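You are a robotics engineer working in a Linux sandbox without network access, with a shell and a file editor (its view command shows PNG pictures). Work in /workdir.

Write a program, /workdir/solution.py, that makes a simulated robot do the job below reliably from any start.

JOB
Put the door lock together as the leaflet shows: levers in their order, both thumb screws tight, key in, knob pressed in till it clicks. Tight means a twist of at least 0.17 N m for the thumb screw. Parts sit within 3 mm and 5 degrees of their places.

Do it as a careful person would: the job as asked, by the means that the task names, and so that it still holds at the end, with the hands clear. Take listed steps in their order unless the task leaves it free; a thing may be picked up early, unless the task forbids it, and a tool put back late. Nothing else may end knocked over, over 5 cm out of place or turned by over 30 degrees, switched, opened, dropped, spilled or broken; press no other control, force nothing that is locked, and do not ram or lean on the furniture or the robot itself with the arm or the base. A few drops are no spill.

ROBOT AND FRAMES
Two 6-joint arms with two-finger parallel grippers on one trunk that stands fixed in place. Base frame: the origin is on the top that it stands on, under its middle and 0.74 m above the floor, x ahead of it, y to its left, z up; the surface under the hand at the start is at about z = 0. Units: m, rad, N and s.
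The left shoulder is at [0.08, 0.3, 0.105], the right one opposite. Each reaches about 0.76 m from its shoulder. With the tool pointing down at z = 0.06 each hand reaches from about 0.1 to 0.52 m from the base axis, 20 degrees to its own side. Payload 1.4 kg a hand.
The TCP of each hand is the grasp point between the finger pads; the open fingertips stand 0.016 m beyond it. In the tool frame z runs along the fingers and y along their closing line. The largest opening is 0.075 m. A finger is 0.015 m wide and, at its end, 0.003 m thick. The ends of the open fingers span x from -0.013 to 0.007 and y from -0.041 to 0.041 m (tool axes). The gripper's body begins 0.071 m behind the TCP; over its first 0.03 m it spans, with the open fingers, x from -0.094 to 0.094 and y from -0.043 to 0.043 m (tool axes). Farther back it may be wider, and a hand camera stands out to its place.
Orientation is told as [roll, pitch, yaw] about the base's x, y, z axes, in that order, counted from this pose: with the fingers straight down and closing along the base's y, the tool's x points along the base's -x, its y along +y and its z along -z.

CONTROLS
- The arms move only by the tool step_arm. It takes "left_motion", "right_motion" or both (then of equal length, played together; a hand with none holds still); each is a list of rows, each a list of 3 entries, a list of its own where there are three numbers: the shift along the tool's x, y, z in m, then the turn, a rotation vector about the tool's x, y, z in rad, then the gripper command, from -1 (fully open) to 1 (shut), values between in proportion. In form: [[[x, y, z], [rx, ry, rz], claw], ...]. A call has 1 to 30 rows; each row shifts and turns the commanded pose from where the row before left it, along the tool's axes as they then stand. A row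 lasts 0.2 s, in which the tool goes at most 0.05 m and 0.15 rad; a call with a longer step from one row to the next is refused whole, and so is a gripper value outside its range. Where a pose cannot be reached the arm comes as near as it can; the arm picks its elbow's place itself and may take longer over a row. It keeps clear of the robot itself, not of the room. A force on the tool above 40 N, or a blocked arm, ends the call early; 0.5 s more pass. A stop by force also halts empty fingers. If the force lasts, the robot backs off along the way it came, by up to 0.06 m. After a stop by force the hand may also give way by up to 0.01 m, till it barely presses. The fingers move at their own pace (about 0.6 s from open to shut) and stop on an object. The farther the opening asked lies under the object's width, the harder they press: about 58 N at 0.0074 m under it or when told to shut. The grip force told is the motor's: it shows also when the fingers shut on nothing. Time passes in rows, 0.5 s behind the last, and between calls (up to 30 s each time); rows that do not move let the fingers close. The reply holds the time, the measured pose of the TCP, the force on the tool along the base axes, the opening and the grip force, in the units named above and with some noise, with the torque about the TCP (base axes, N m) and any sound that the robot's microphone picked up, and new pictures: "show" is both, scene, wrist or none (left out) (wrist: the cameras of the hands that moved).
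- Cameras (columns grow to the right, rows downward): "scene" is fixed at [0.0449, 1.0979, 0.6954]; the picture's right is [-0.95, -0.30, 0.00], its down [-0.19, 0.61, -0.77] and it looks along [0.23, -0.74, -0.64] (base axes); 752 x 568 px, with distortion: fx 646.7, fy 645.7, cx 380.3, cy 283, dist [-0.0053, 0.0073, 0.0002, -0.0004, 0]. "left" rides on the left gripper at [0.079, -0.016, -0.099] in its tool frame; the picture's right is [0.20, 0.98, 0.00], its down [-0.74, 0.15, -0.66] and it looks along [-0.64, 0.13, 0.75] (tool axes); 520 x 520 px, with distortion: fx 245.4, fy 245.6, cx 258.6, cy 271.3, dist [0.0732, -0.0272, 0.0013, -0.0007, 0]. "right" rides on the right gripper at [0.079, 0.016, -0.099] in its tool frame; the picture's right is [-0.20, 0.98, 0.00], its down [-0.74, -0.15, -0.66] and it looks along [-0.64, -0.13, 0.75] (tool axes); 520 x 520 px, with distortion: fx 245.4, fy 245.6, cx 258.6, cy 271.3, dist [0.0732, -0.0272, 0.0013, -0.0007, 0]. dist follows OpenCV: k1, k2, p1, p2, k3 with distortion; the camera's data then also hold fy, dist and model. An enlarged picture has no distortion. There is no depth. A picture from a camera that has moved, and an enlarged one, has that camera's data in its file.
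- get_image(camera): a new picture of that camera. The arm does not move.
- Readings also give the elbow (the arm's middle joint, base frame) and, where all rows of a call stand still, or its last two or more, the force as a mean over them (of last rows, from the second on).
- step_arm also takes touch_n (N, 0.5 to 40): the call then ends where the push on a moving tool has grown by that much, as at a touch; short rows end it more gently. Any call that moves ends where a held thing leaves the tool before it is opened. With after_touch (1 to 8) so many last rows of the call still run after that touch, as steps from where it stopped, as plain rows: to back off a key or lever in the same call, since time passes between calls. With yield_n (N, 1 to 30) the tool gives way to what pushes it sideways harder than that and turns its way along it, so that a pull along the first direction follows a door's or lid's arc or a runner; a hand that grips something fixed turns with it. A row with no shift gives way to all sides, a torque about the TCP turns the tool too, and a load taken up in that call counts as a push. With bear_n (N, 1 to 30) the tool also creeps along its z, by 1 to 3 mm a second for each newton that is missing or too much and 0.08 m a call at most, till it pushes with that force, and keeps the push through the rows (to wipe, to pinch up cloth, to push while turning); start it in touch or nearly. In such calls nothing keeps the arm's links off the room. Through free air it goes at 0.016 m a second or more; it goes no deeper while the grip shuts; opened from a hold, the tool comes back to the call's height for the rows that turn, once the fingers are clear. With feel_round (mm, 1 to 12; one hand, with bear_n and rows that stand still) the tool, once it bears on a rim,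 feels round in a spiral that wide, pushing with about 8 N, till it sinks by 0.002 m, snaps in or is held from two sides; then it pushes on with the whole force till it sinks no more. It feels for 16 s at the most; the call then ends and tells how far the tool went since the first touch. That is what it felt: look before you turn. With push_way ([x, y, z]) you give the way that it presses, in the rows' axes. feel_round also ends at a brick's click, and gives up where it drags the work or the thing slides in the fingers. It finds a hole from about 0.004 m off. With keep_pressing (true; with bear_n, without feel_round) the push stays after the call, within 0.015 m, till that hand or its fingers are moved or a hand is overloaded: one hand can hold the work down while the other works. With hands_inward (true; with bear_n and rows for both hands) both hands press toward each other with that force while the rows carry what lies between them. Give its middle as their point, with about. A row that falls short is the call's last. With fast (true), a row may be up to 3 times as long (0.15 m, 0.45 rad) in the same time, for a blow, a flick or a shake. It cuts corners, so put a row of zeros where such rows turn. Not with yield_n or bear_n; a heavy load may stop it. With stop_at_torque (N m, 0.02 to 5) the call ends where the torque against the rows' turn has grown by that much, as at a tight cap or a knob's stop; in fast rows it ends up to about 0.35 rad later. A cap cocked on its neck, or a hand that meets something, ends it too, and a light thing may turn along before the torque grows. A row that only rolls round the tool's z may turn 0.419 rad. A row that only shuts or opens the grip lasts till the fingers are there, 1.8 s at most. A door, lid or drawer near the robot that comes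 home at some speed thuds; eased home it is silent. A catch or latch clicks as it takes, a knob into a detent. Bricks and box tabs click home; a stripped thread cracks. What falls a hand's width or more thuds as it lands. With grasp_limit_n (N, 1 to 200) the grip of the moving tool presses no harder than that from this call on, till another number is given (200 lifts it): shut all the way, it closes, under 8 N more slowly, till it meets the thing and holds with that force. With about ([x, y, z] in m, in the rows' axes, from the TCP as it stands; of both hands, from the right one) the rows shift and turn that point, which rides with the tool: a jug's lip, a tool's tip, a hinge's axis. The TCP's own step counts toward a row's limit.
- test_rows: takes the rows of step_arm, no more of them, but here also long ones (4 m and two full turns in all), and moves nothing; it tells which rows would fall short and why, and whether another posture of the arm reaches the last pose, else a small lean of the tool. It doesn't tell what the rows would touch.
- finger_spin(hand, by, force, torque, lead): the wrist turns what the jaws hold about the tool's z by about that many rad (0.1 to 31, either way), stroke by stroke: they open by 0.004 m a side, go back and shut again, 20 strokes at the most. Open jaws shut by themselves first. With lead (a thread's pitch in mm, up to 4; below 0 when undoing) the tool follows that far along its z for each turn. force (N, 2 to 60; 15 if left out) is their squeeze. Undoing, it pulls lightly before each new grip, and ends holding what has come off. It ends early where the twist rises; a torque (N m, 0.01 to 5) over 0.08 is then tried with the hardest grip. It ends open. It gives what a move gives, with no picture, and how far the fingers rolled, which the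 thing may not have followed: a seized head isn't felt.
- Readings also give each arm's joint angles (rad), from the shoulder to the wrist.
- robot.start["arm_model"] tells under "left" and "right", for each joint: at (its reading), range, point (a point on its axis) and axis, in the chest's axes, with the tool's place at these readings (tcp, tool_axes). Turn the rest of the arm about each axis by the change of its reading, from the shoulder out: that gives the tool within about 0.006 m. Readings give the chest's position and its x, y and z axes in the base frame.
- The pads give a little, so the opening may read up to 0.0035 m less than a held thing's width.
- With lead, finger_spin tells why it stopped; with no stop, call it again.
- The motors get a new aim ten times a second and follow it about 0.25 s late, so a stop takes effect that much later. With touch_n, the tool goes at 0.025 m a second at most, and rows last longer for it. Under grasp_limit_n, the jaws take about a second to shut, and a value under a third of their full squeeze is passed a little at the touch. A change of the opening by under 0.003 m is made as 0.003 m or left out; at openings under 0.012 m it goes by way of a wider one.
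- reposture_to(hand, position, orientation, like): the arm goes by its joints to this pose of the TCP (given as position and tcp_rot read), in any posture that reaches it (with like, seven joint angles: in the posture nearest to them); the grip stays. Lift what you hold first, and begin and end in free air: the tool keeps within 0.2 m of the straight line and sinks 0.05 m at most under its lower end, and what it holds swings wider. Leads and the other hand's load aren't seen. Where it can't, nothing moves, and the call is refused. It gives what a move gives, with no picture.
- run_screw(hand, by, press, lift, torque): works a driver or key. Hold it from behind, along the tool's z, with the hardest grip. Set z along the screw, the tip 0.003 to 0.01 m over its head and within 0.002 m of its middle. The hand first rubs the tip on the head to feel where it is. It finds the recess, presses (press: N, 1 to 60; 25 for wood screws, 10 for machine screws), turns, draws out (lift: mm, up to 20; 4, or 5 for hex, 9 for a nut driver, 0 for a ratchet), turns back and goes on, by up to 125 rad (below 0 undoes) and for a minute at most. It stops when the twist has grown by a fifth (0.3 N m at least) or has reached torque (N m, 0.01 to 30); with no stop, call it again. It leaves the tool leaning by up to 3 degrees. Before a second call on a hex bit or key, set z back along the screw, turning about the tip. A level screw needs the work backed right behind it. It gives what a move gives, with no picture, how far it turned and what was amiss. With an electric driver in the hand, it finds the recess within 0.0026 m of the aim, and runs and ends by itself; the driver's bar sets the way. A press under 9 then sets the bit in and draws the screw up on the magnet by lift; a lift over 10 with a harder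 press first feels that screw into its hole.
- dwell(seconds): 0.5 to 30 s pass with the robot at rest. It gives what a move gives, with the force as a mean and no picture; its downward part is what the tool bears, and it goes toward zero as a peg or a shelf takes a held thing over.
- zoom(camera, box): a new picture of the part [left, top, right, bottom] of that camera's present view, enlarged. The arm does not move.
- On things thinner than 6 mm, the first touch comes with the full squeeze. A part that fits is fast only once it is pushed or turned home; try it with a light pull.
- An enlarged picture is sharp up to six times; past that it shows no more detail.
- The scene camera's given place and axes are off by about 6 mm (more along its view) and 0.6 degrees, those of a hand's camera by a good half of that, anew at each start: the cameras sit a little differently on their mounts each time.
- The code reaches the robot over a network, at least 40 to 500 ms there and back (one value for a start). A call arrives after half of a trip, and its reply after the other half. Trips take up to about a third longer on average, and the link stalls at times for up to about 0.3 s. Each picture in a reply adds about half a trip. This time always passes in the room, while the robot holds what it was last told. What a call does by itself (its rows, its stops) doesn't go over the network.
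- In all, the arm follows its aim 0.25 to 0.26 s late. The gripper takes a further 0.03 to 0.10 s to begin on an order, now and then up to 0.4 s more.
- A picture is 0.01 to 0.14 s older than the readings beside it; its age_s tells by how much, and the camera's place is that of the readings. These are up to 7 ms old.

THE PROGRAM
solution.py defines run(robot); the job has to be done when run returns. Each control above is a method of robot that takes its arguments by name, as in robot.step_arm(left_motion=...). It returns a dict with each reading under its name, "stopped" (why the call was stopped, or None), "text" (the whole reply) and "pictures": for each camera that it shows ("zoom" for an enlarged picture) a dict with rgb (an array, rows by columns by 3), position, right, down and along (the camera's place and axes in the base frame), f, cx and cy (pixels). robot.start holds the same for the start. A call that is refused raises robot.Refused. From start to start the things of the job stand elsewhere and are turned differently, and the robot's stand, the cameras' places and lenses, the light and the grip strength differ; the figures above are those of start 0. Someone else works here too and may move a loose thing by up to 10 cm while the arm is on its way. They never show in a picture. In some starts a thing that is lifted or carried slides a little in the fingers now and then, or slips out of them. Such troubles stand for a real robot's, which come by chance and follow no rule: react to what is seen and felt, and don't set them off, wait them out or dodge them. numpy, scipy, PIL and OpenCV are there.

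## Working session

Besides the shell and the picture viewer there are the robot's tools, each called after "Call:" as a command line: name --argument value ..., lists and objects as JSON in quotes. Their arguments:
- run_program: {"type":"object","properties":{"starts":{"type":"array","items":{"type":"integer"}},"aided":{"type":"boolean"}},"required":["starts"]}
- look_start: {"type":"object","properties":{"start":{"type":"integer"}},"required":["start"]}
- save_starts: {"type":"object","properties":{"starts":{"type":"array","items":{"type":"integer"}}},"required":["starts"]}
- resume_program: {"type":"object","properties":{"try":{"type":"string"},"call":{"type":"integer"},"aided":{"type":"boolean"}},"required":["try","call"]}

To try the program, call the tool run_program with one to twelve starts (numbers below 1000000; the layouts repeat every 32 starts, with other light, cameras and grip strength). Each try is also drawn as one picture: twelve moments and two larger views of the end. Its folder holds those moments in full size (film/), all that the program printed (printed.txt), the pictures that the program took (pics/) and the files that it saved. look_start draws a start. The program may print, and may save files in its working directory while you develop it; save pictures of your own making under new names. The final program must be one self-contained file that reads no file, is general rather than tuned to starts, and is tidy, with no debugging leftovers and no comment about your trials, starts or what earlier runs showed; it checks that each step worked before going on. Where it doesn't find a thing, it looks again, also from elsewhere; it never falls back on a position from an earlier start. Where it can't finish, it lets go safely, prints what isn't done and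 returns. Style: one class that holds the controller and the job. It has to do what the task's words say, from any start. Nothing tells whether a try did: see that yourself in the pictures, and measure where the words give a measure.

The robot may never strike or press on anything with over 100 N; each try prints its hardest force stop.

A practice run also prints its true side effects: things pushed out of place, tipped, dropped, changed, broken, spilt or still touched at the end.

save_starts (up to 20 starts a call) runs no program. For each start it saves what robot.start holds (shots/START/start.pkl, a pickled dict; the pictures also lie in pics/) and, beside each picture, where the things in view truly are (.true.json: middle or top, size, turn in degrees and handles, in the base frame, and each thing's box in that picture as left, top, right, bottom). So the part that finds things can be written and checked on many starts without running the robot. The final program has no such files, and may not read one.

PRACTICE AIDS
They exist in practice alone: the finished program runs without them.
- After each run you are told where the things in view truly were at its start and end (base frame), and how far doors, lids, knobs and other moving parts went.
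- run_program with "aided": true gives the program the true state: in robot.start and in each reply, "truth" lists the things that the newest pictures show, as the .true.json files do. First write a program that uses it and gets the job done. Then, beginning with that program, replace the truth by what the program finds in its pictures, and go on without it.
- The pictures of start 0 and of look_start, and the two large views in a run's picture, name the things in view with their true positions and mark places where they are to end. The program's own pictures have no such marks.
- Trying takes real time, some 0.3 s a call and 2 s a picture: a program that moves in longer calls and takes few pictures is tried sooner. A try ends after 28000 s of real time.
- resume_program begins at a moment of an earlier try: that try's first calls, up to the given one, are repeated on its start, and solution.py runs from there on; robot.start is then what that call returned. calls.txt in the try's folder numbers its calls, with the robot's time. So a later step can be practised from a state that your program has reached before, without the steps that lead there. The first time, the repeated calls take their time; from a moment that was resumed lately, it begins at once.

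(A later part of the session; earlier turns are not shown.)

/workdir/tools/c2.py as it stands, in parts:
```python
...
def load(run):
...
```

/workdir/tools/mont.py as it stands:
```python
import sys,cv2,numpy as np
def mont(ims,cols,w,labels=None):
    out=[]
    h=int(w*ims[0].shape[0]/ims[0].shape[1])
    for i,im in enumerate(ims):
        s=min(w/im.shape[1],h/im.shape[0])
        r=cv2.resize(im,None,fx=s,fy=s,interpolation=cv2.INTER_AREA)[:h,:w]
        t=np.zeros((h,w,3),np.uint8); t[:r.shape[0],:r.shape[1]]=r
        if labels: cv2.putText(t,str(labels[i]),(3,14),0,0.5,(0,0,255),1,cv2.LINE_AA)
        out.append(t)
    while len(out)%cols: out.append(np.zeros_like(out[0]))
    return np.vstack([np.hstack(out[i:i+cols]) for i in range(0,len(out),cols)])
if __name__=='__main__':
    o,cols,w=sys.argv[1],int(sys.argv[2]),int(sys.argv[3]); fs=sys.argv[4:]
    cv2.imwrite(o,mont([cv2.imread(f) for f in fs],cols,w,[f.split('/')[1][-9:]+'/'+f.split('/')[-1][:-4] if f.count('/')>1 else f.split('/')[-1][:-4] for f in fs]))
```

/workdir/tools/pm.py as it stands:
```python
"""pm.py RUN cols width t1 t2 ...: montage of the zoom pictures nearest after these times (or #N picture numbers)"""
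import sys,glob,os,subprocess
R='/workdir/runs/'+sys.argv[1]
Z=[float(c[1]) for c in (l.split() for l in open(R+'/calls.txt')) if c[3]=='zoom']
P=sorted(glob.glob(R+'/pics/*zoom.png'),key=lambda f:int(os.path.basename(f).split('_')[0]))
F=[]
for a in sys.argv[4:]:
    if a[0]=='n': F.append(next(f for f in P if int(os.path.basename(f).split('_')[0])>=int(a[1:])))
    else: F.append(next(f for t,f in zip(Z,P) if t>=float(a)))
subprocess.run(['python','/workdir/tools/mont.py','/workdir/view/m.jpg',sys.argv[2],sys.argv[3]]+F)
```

View /workdir/runs/056_start240/film.png

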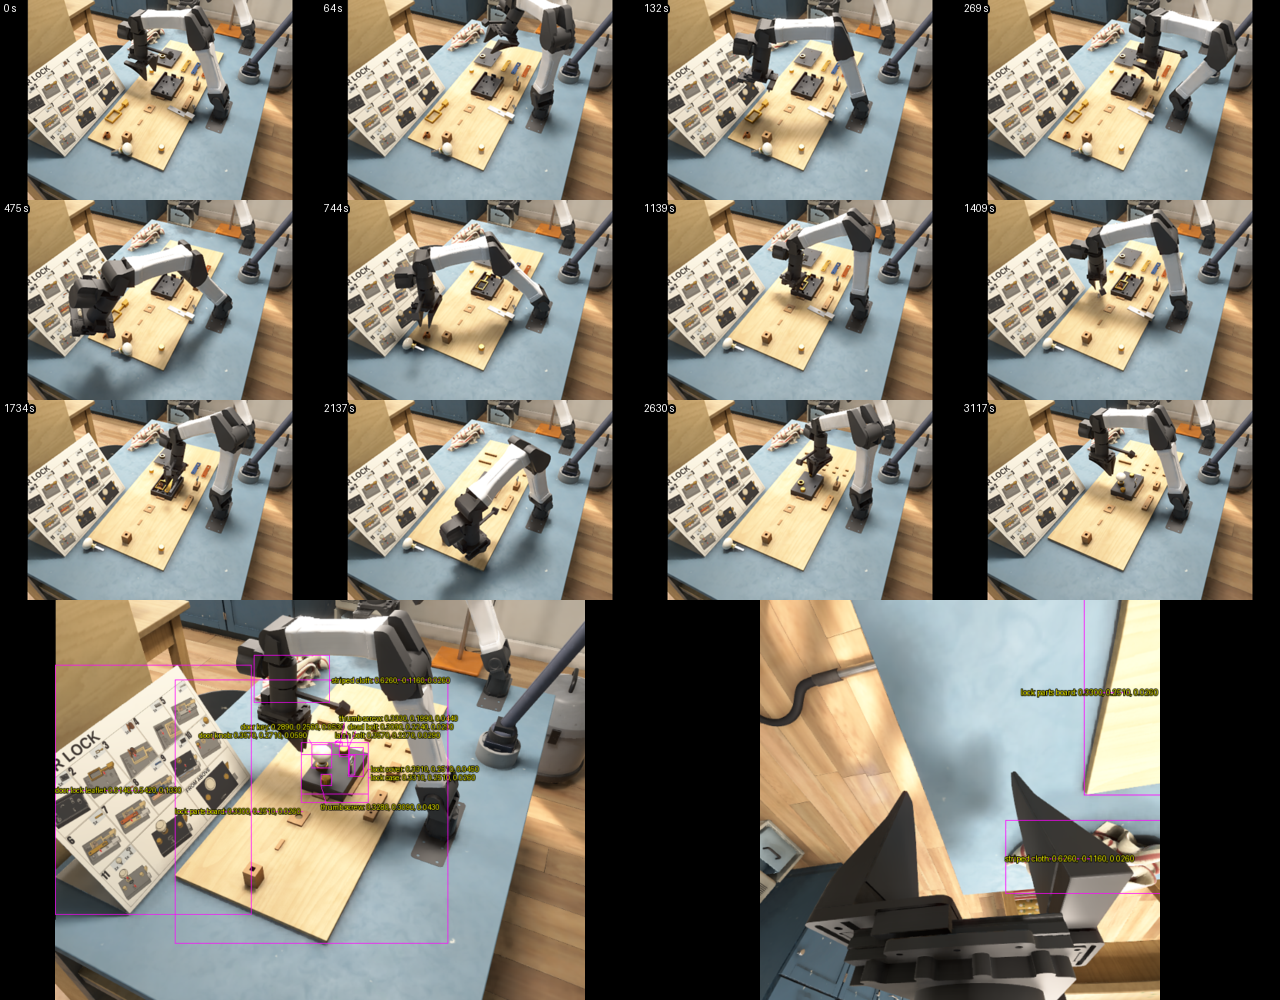

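```bash
cd /workdir && python tools/pm.py 056_start240 4 340 n172 n174 n191 n306 n372 n496 n549 n598 n681 n698 n730 n736 n748 n752 n766 n774 n819 n836 n849 n865 && cp view/m.jpg view/m240.jpg; ls runs/056_start240/film
```

```text
00_0s.png
01_64s.png
02_132s.png
03_269s.png
04_475s.png
05_744s.png
06_1139s.png
07_1409s.png
08_1734s.png
09_2137s.png
10_2630s.png
11_3117s.png
```

View /workdir/view/m240.jpg

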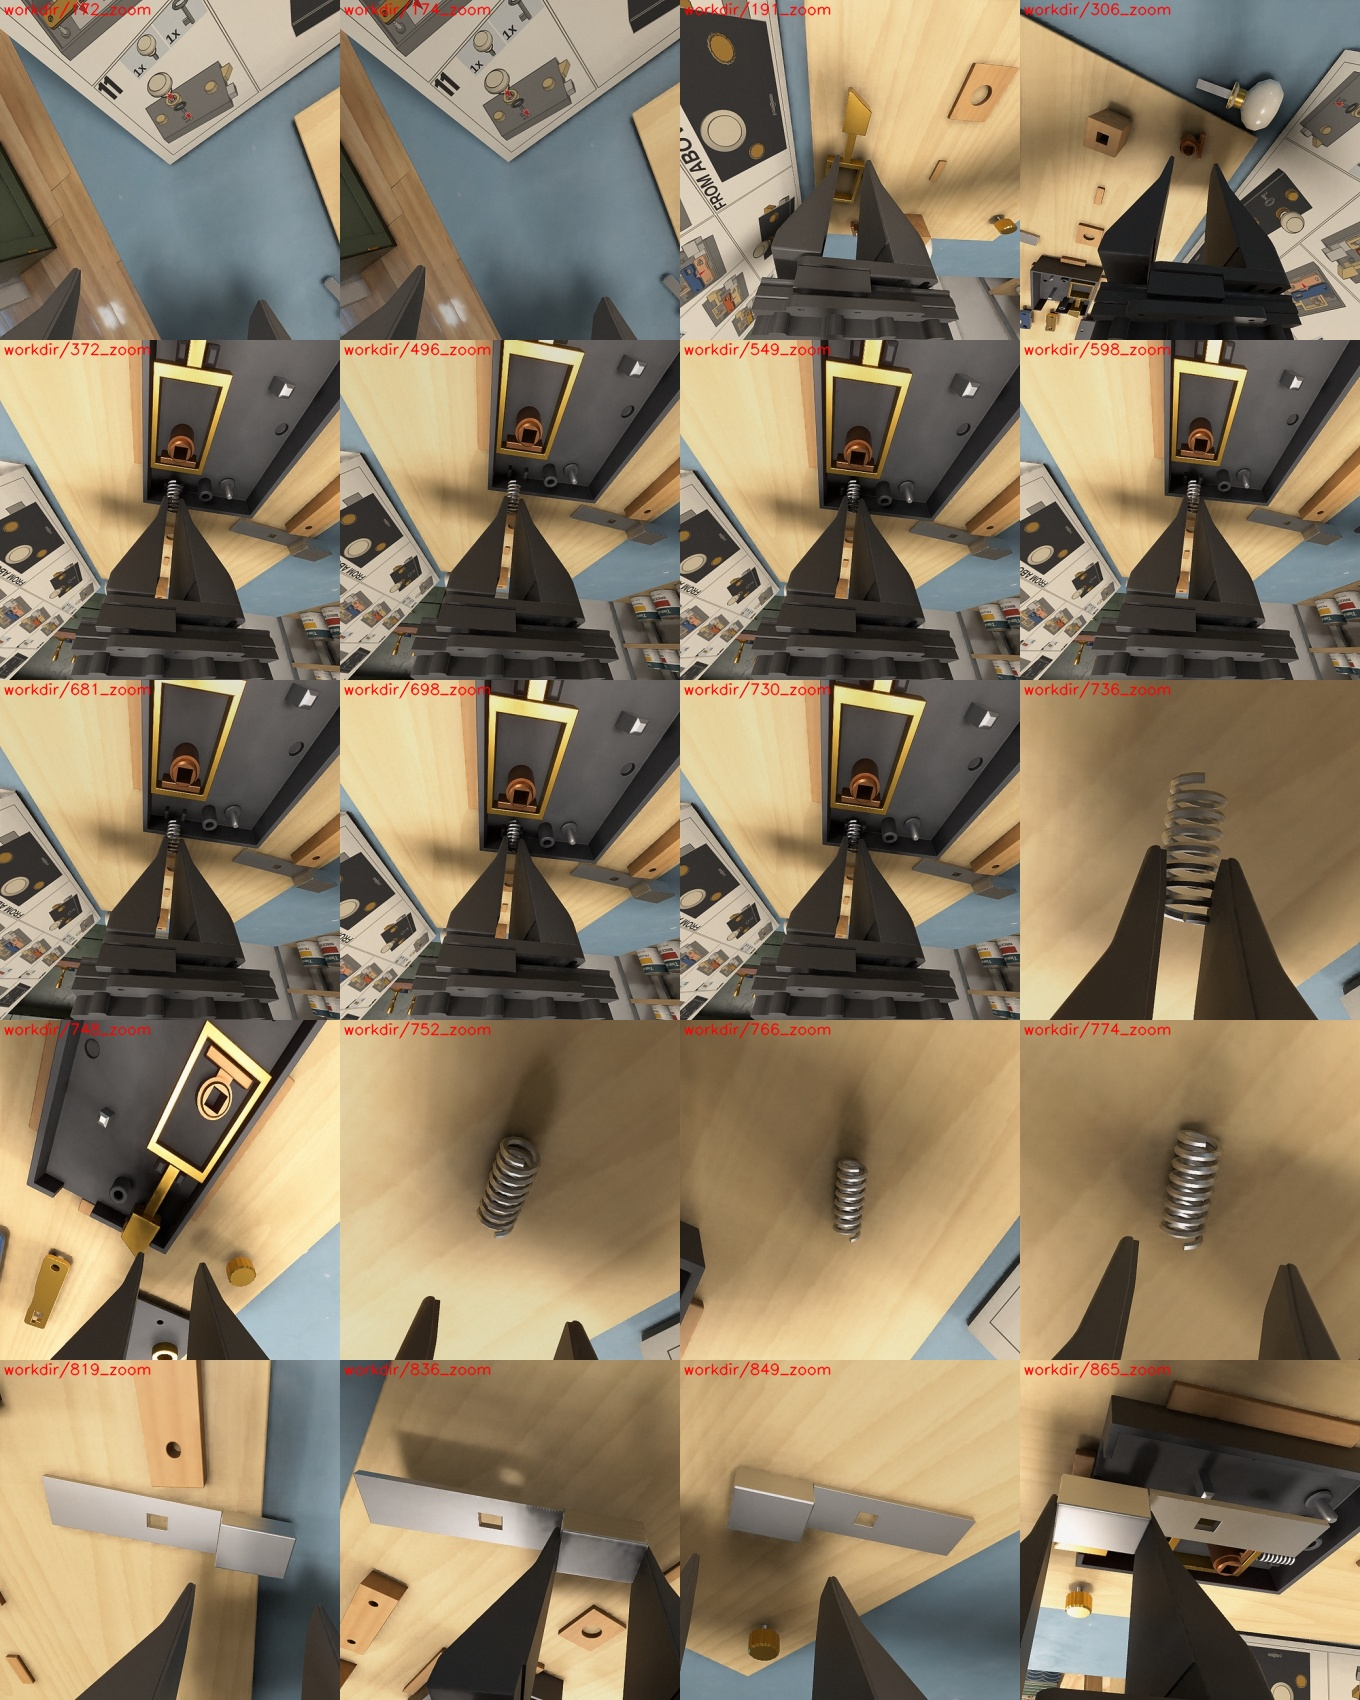

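```bash
cd /workdir && python - <<'E'
import cv2,numpy as np,glob,json,os
R='runs/056_start240/'
ims=[cv2.imread(R+'film/'+n) for n in ('00_0s.png','03_269s.png','04_475s.png','05_744s.png')]
print(ims[0].shape)
h,w=ims[0].shape[:2]
c=[cv2.resize(i[int(h*.4):int(h*.95),int(w*.1):int(w*.6)],(680,564),interpolation=cv2.INTER_CUBIC) for i in ims]
cv2.imwrite('view/k240.jpg',np.vstack([np.hstack(c[:2]),np.hstack(c[2:])]))
for f in sorted(glob.glob(R+'pics/*.json'),key=lambda f:int(os.path.basename(f).split('_')[0])):
    n=int(os.path.basename(f).split('_')[0])
    if 168<=n<=310:
        d=json.load(open(f)); print(n,(np.array(d['position'])*1e3).round().astype(int).tolist(),end=' ')
E
awk '$2>=470 && $2<=746 && $4!="zoom" && $4!="test_rows" && NF>4' runs/056_start240/calls.txt | head
```

```text
(400, 640, 3)
168 [289, 201, 235] 169 [289, 201, 235] 172 [446, 628, 304] 174 [446, 627, 300] 176 [180, 334, 237] 177 [179, 334, 238] 179 [270, 179, 238] 180 [270, 178, 238] 183 [94, 212, 242] 184 [94, 212, 242] 186 [235, 248, 231] 187 [235, 248, 231] 191 [471, 385, 182] 192 [471, 385, 182] 196 [472, 385, 146] 208 [381, 130, 182] 209 [381, 130, 182] 212 [372, 131, 177] 213 [372, 131, 177] 217 [377, 131, 167] 221 [376, 132, 173] 223 [376, 132, 173] 226 [376, 132, 173] 228 [376, 132, 173] 230 [376, 132, 173] 232 [376, 132, 173] 233 [376, 132, 173] 235 [376, 132, 168] 236 [376, 132, 168] 242 [278, 204, 334] 244 [251, 231, 240] 245 [251, 231, 240] 248 [369, 370, 237] 249 [369, 370, 237] 252 [332, 294, 181] 253 [332, 294, 181] 258 [334, 295, 149] 269 [334, 294, 176] 270 [334, 294, 176] 273 [324, 297, 161] 274 [324, 297, 161] 279 [325, 296, 158] 281 [326, 296, 158] 282 [326, 296, 158] 285 [327, 296, 152] 289 [329, 295, 145] 293 [331, 294, 139] 298 [332, 293, 137] 302 [333, 293, 166] 303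 [333, 293, 167] 306 [381, 674, 202] 307 [381, 674, 202] 
```

View /workdir/view/k240.jpg

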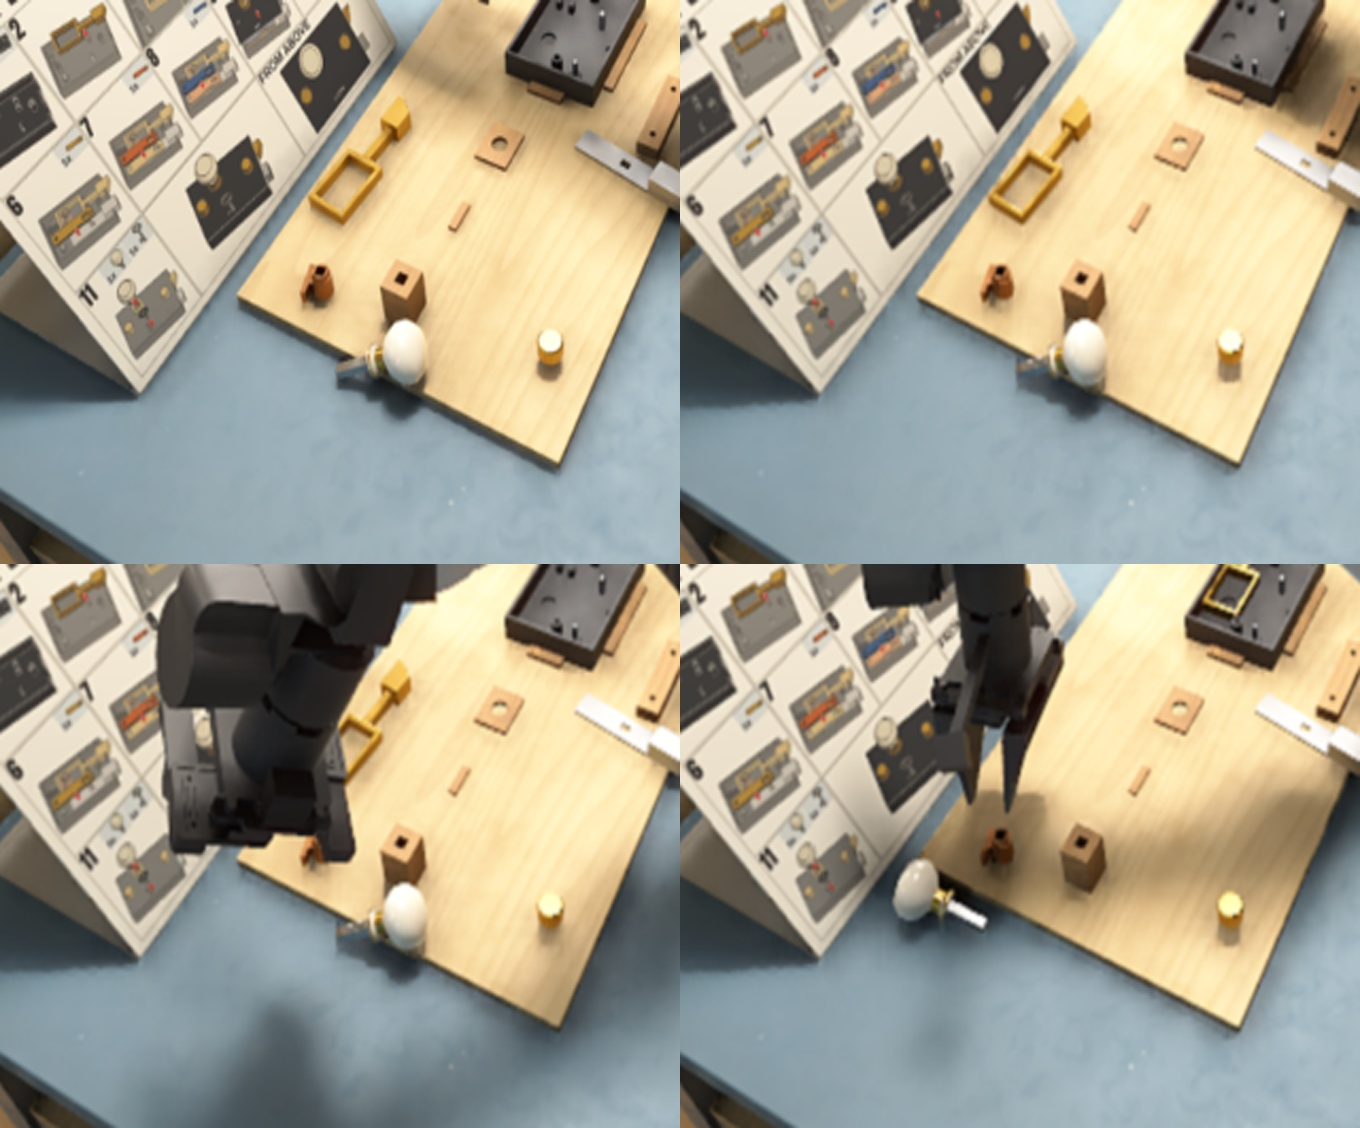

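```bash
cd /workdir; nproc; for r in $(ls -d runs/0[45]*); do echo $r $(stat -c %y $r/solution.py | cut -c12-19) $(stat -c %y $r/film.png 2>/dev/null| cut -c12-19) $(tail -1 $r/calls.txt | cut -d' ' -f1-2) $(ls $r/pics | wc -l); done | tail -60; stat -c '%y %n' solution.py dev/final_v*.py
```

```text
2
runs/040_start135 05:34:41 00:00:00 995 1963.2 0
runs/040_start137 05:34:38 00:00:00 937 1902.1 0
runs/040_start140 05:34:39 00:00:00 1068 2098.2 0
runs/040_start142 05:34:41 00:00:00 968 1970.2 0
runs/041_start143 06:42:41 00:00:00 1054 2095.7 0
runs/041_start144 06:42:24 00:00:00 1597 3233.8 0
runs/041_start146 06:42:21 00:00:00 1133 1652.1 0
runs/041_start147 06:42:23 00:00:00 1226 2831.9 0
runs/041_start149 06:42:24 00:00:00 1105 2179.1 0
runs/041_start150 06:42:39 00:00:00 1224 2503.2 0
runs/042_start146 09:11:09 00:00:00 612 1200.3 0
runs/042_start149 09:11:10 00:00:00 502 1041.8 0
runs/043_start146 09:50:04 00:00:00 371 694.2 0
runs/043_start149 09:50:05 00:00:00 222 447.2 0
runs/044_start149 10:07:28 00:00:00 562 1280.8 0
runs/045_start0 21:11:49 00:00:00 0
runs/046_start149 21:13:37 00:00:00 350 718.5 0
runs/047_start151 21:32:04 00:00:00 1128 2076.7 0
runs/047_start152 21:32:01 00:00:00 1215 2252.1 0
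runs/047_start153 21:32:03 00:00:00 1096 2076.7 0
runs/047_start154 21:32:01 00:00:00 975 1916.4 0
runs/048_start155 22:58:30 00:00:00 1119 2136.2 0
runs/048_start156 22:58:04 00:00:00 1429 2674.0 0
runs/048_start157 22:58:27 00:00:00 1135 2245.5 0
runs/048_start159 22:58:04 00:00:00 1529 2758.3 0
runs/048_start176 22:58:03 00:00:00 1054 2244.6 0
runs/048_start178 22:57:59 00:00:00 1363 2341.8 0
runs/049_start137 01:15:19 00:00:00 1155 2290.4 0
runs/050_start179 02:48:08 00:00:00 1518 3093.7 0
runs/050_start181 02:48:08 00:00:00 1248 2387.4 0
runs/050_start191 02:48:44 00:00:00 1002 1955.0 0
runs/050_start209 02:48:09 00:00:00 1071 2195.5 0
runs/050_start222 02:48:06 00:00:00 1031 1894.0 0
runs/050_start225 02:48:43 00:00:00 1425 2738.7 0
runs/051_start211 04:25:30 00:00:00 1093 2142.4 0
runs/051_start228 04:25:57 00:00:00 1262 3485.8 0
runs/051_start232 04:25:31 00:00:00 1054 2173.9 0
runs/051_start237 04:25:31 00:00:00 1204 2807.0 0
runs/051_start242 04:26:03 00:00:00 1075 2093.0 0
runs/051_start244 04:25:31 00:00:00 1053 2443.1 0
runs/052_start228 06:03:28 00:00:00 149 406.6 0
runs/054_start242 06:16:43 00:00:00 745 1367.4 0
runs/055_start232 07:08:21 00:00:00 260 485.4 224
runs/055_start242 07:08:21 00:00:00 127 221.7 98
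runs/056_start234 07:17:15 00:00:00 1082 2082.7 684
runs/056_start240 07:17:15 00:00:00 1527 3116.8 1094
runs/056_start247 07:17:14 00:00:00 956 2053.2 608
runs/056_start251 07:17:15 00:00:00 1165 2245.9 778
runs/056_start260 07:17:25 00:00:00 1229 2270.2 802
runs/056_start274 07:17:24 00:00:00 1018 2309.7 682
runs/057_start230 08:47:09 00:00:00 1108 2369.7 710
runs/057_start238 08:47:09 00:00:00 1113 2247.7 720
runs/057_start245 08:47:09 00:00:00 1211 2245.1 820
runs/057_start255 08:47:09 00:00:00 1061 2022.4 716
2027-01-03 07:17:03.274448911 +0000 solution.py
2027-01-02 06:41:32.329934366 +0000 dev/final_v1.py
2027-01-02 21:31:00.714528593 +0000 dev/final_v2.py
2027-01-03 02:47:01.063180578 +0000 dev/final_v3.py
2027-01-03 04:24:06.346335311 +0000 dev/final_v4.py
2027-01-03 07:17:03.285447599 +0000 dev/final_v5.py
ls: cannot access 'runs/040_start137/pics': No such file or directory
ls: cannot access 'runs/040_start140/pics': No such file or directory
ls: cannot access 'runs/040_start142/pics': No such file or directory
ls: cannot access 'runs/041_start143/pics': No such file or directory
ls: cannot access 'runs/041_start144/pics': No such file or directory
ls: cannot access 'runs/041_start146/pics': No such file or directory
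ls: cannot access 'runs/041_start147/pics': No such file or directory
ls: cannot access 'runs/041_start149/pics': No such file or directory
ls: cannot access 'runs/041_start150/pics': No such file or directory
ls: cannot access 'runs/042_start146/pics': No such file or directory
ls: cannot access 'runs/042_start149/pics': No such file or directory
ls: cannot access 'runs/043_start146/pics': No such file or directory
ls: cannot access 'runs/043_start149/pics': No such file or directory
ls: cannot access 'runs/044_start149/pics': No such file or directory
tail: cannot open 'runs/045_start0/calls.txt' for reading: No such file or directory
ls: cannot access 'runs/045_start0/pics': No such file or directory
ls: cannot access 'runs/046_start149/pics': No such file or directory
ls: cannot access 'runs/047_start151/pics': No such file or directory
ls: cannot access 'runs/047_start152/pics': No such file or directory
ls: cannot access 'runs/047_start153/pics': No such file or directory
ls: cannot access 'runs/047_start154/pics': No such file or directory
ls: cannot access 'runs/048_start155/pics': No such file or directory
ls: cannot access 'runs/048_start156/pics': No such file or directory
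ls: cannot access 'runs/048_start157/pics': No such file or directory
ls: cannot access 'runs/048_start159/pics': No such file or directory
ls: cannot access 'runs/048_start176/pics': No such file or directory
ls: cannot access 'runs/048_start178/pics': No such file or directory
ls: cannot access 'runs/049_start137/pics': No such file or directory
ls: cannot access 'runs/050_start179/pics': No such file or directory
ls: cannot access 'runs/050_start181/pics': No such file or directory
ls: cannot access 'runs/050_start191/pics': No such file or directory
ls: cannot access 'runs/050_start209/pics': No such file or directory
ls: cannot access 'runs/050_start222/pics': No such file or directory
ls: cannot access 'runs/050_start225/pics': No such file or directory
ls: cannot access 'runs/051_start211/pics': No such file or directory
ls: cannot access 'runs/051_start228/pics': No such file or directory
ls: cannot access 'runs/051_start232/pics': No such file or directory
ls: cannot access 'runs/051_start237/pics': No such file or directory
ls: cannot access 'runs/051_start242/pics': No such file or directory
ls: cannot access 'runs/051_start244/pics': No such file or directory
ls: cannot access 'runs/052_start228/pics': No such file or directory
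ls: cannot access 'runs/054_start242/pics': No such file or directory
```

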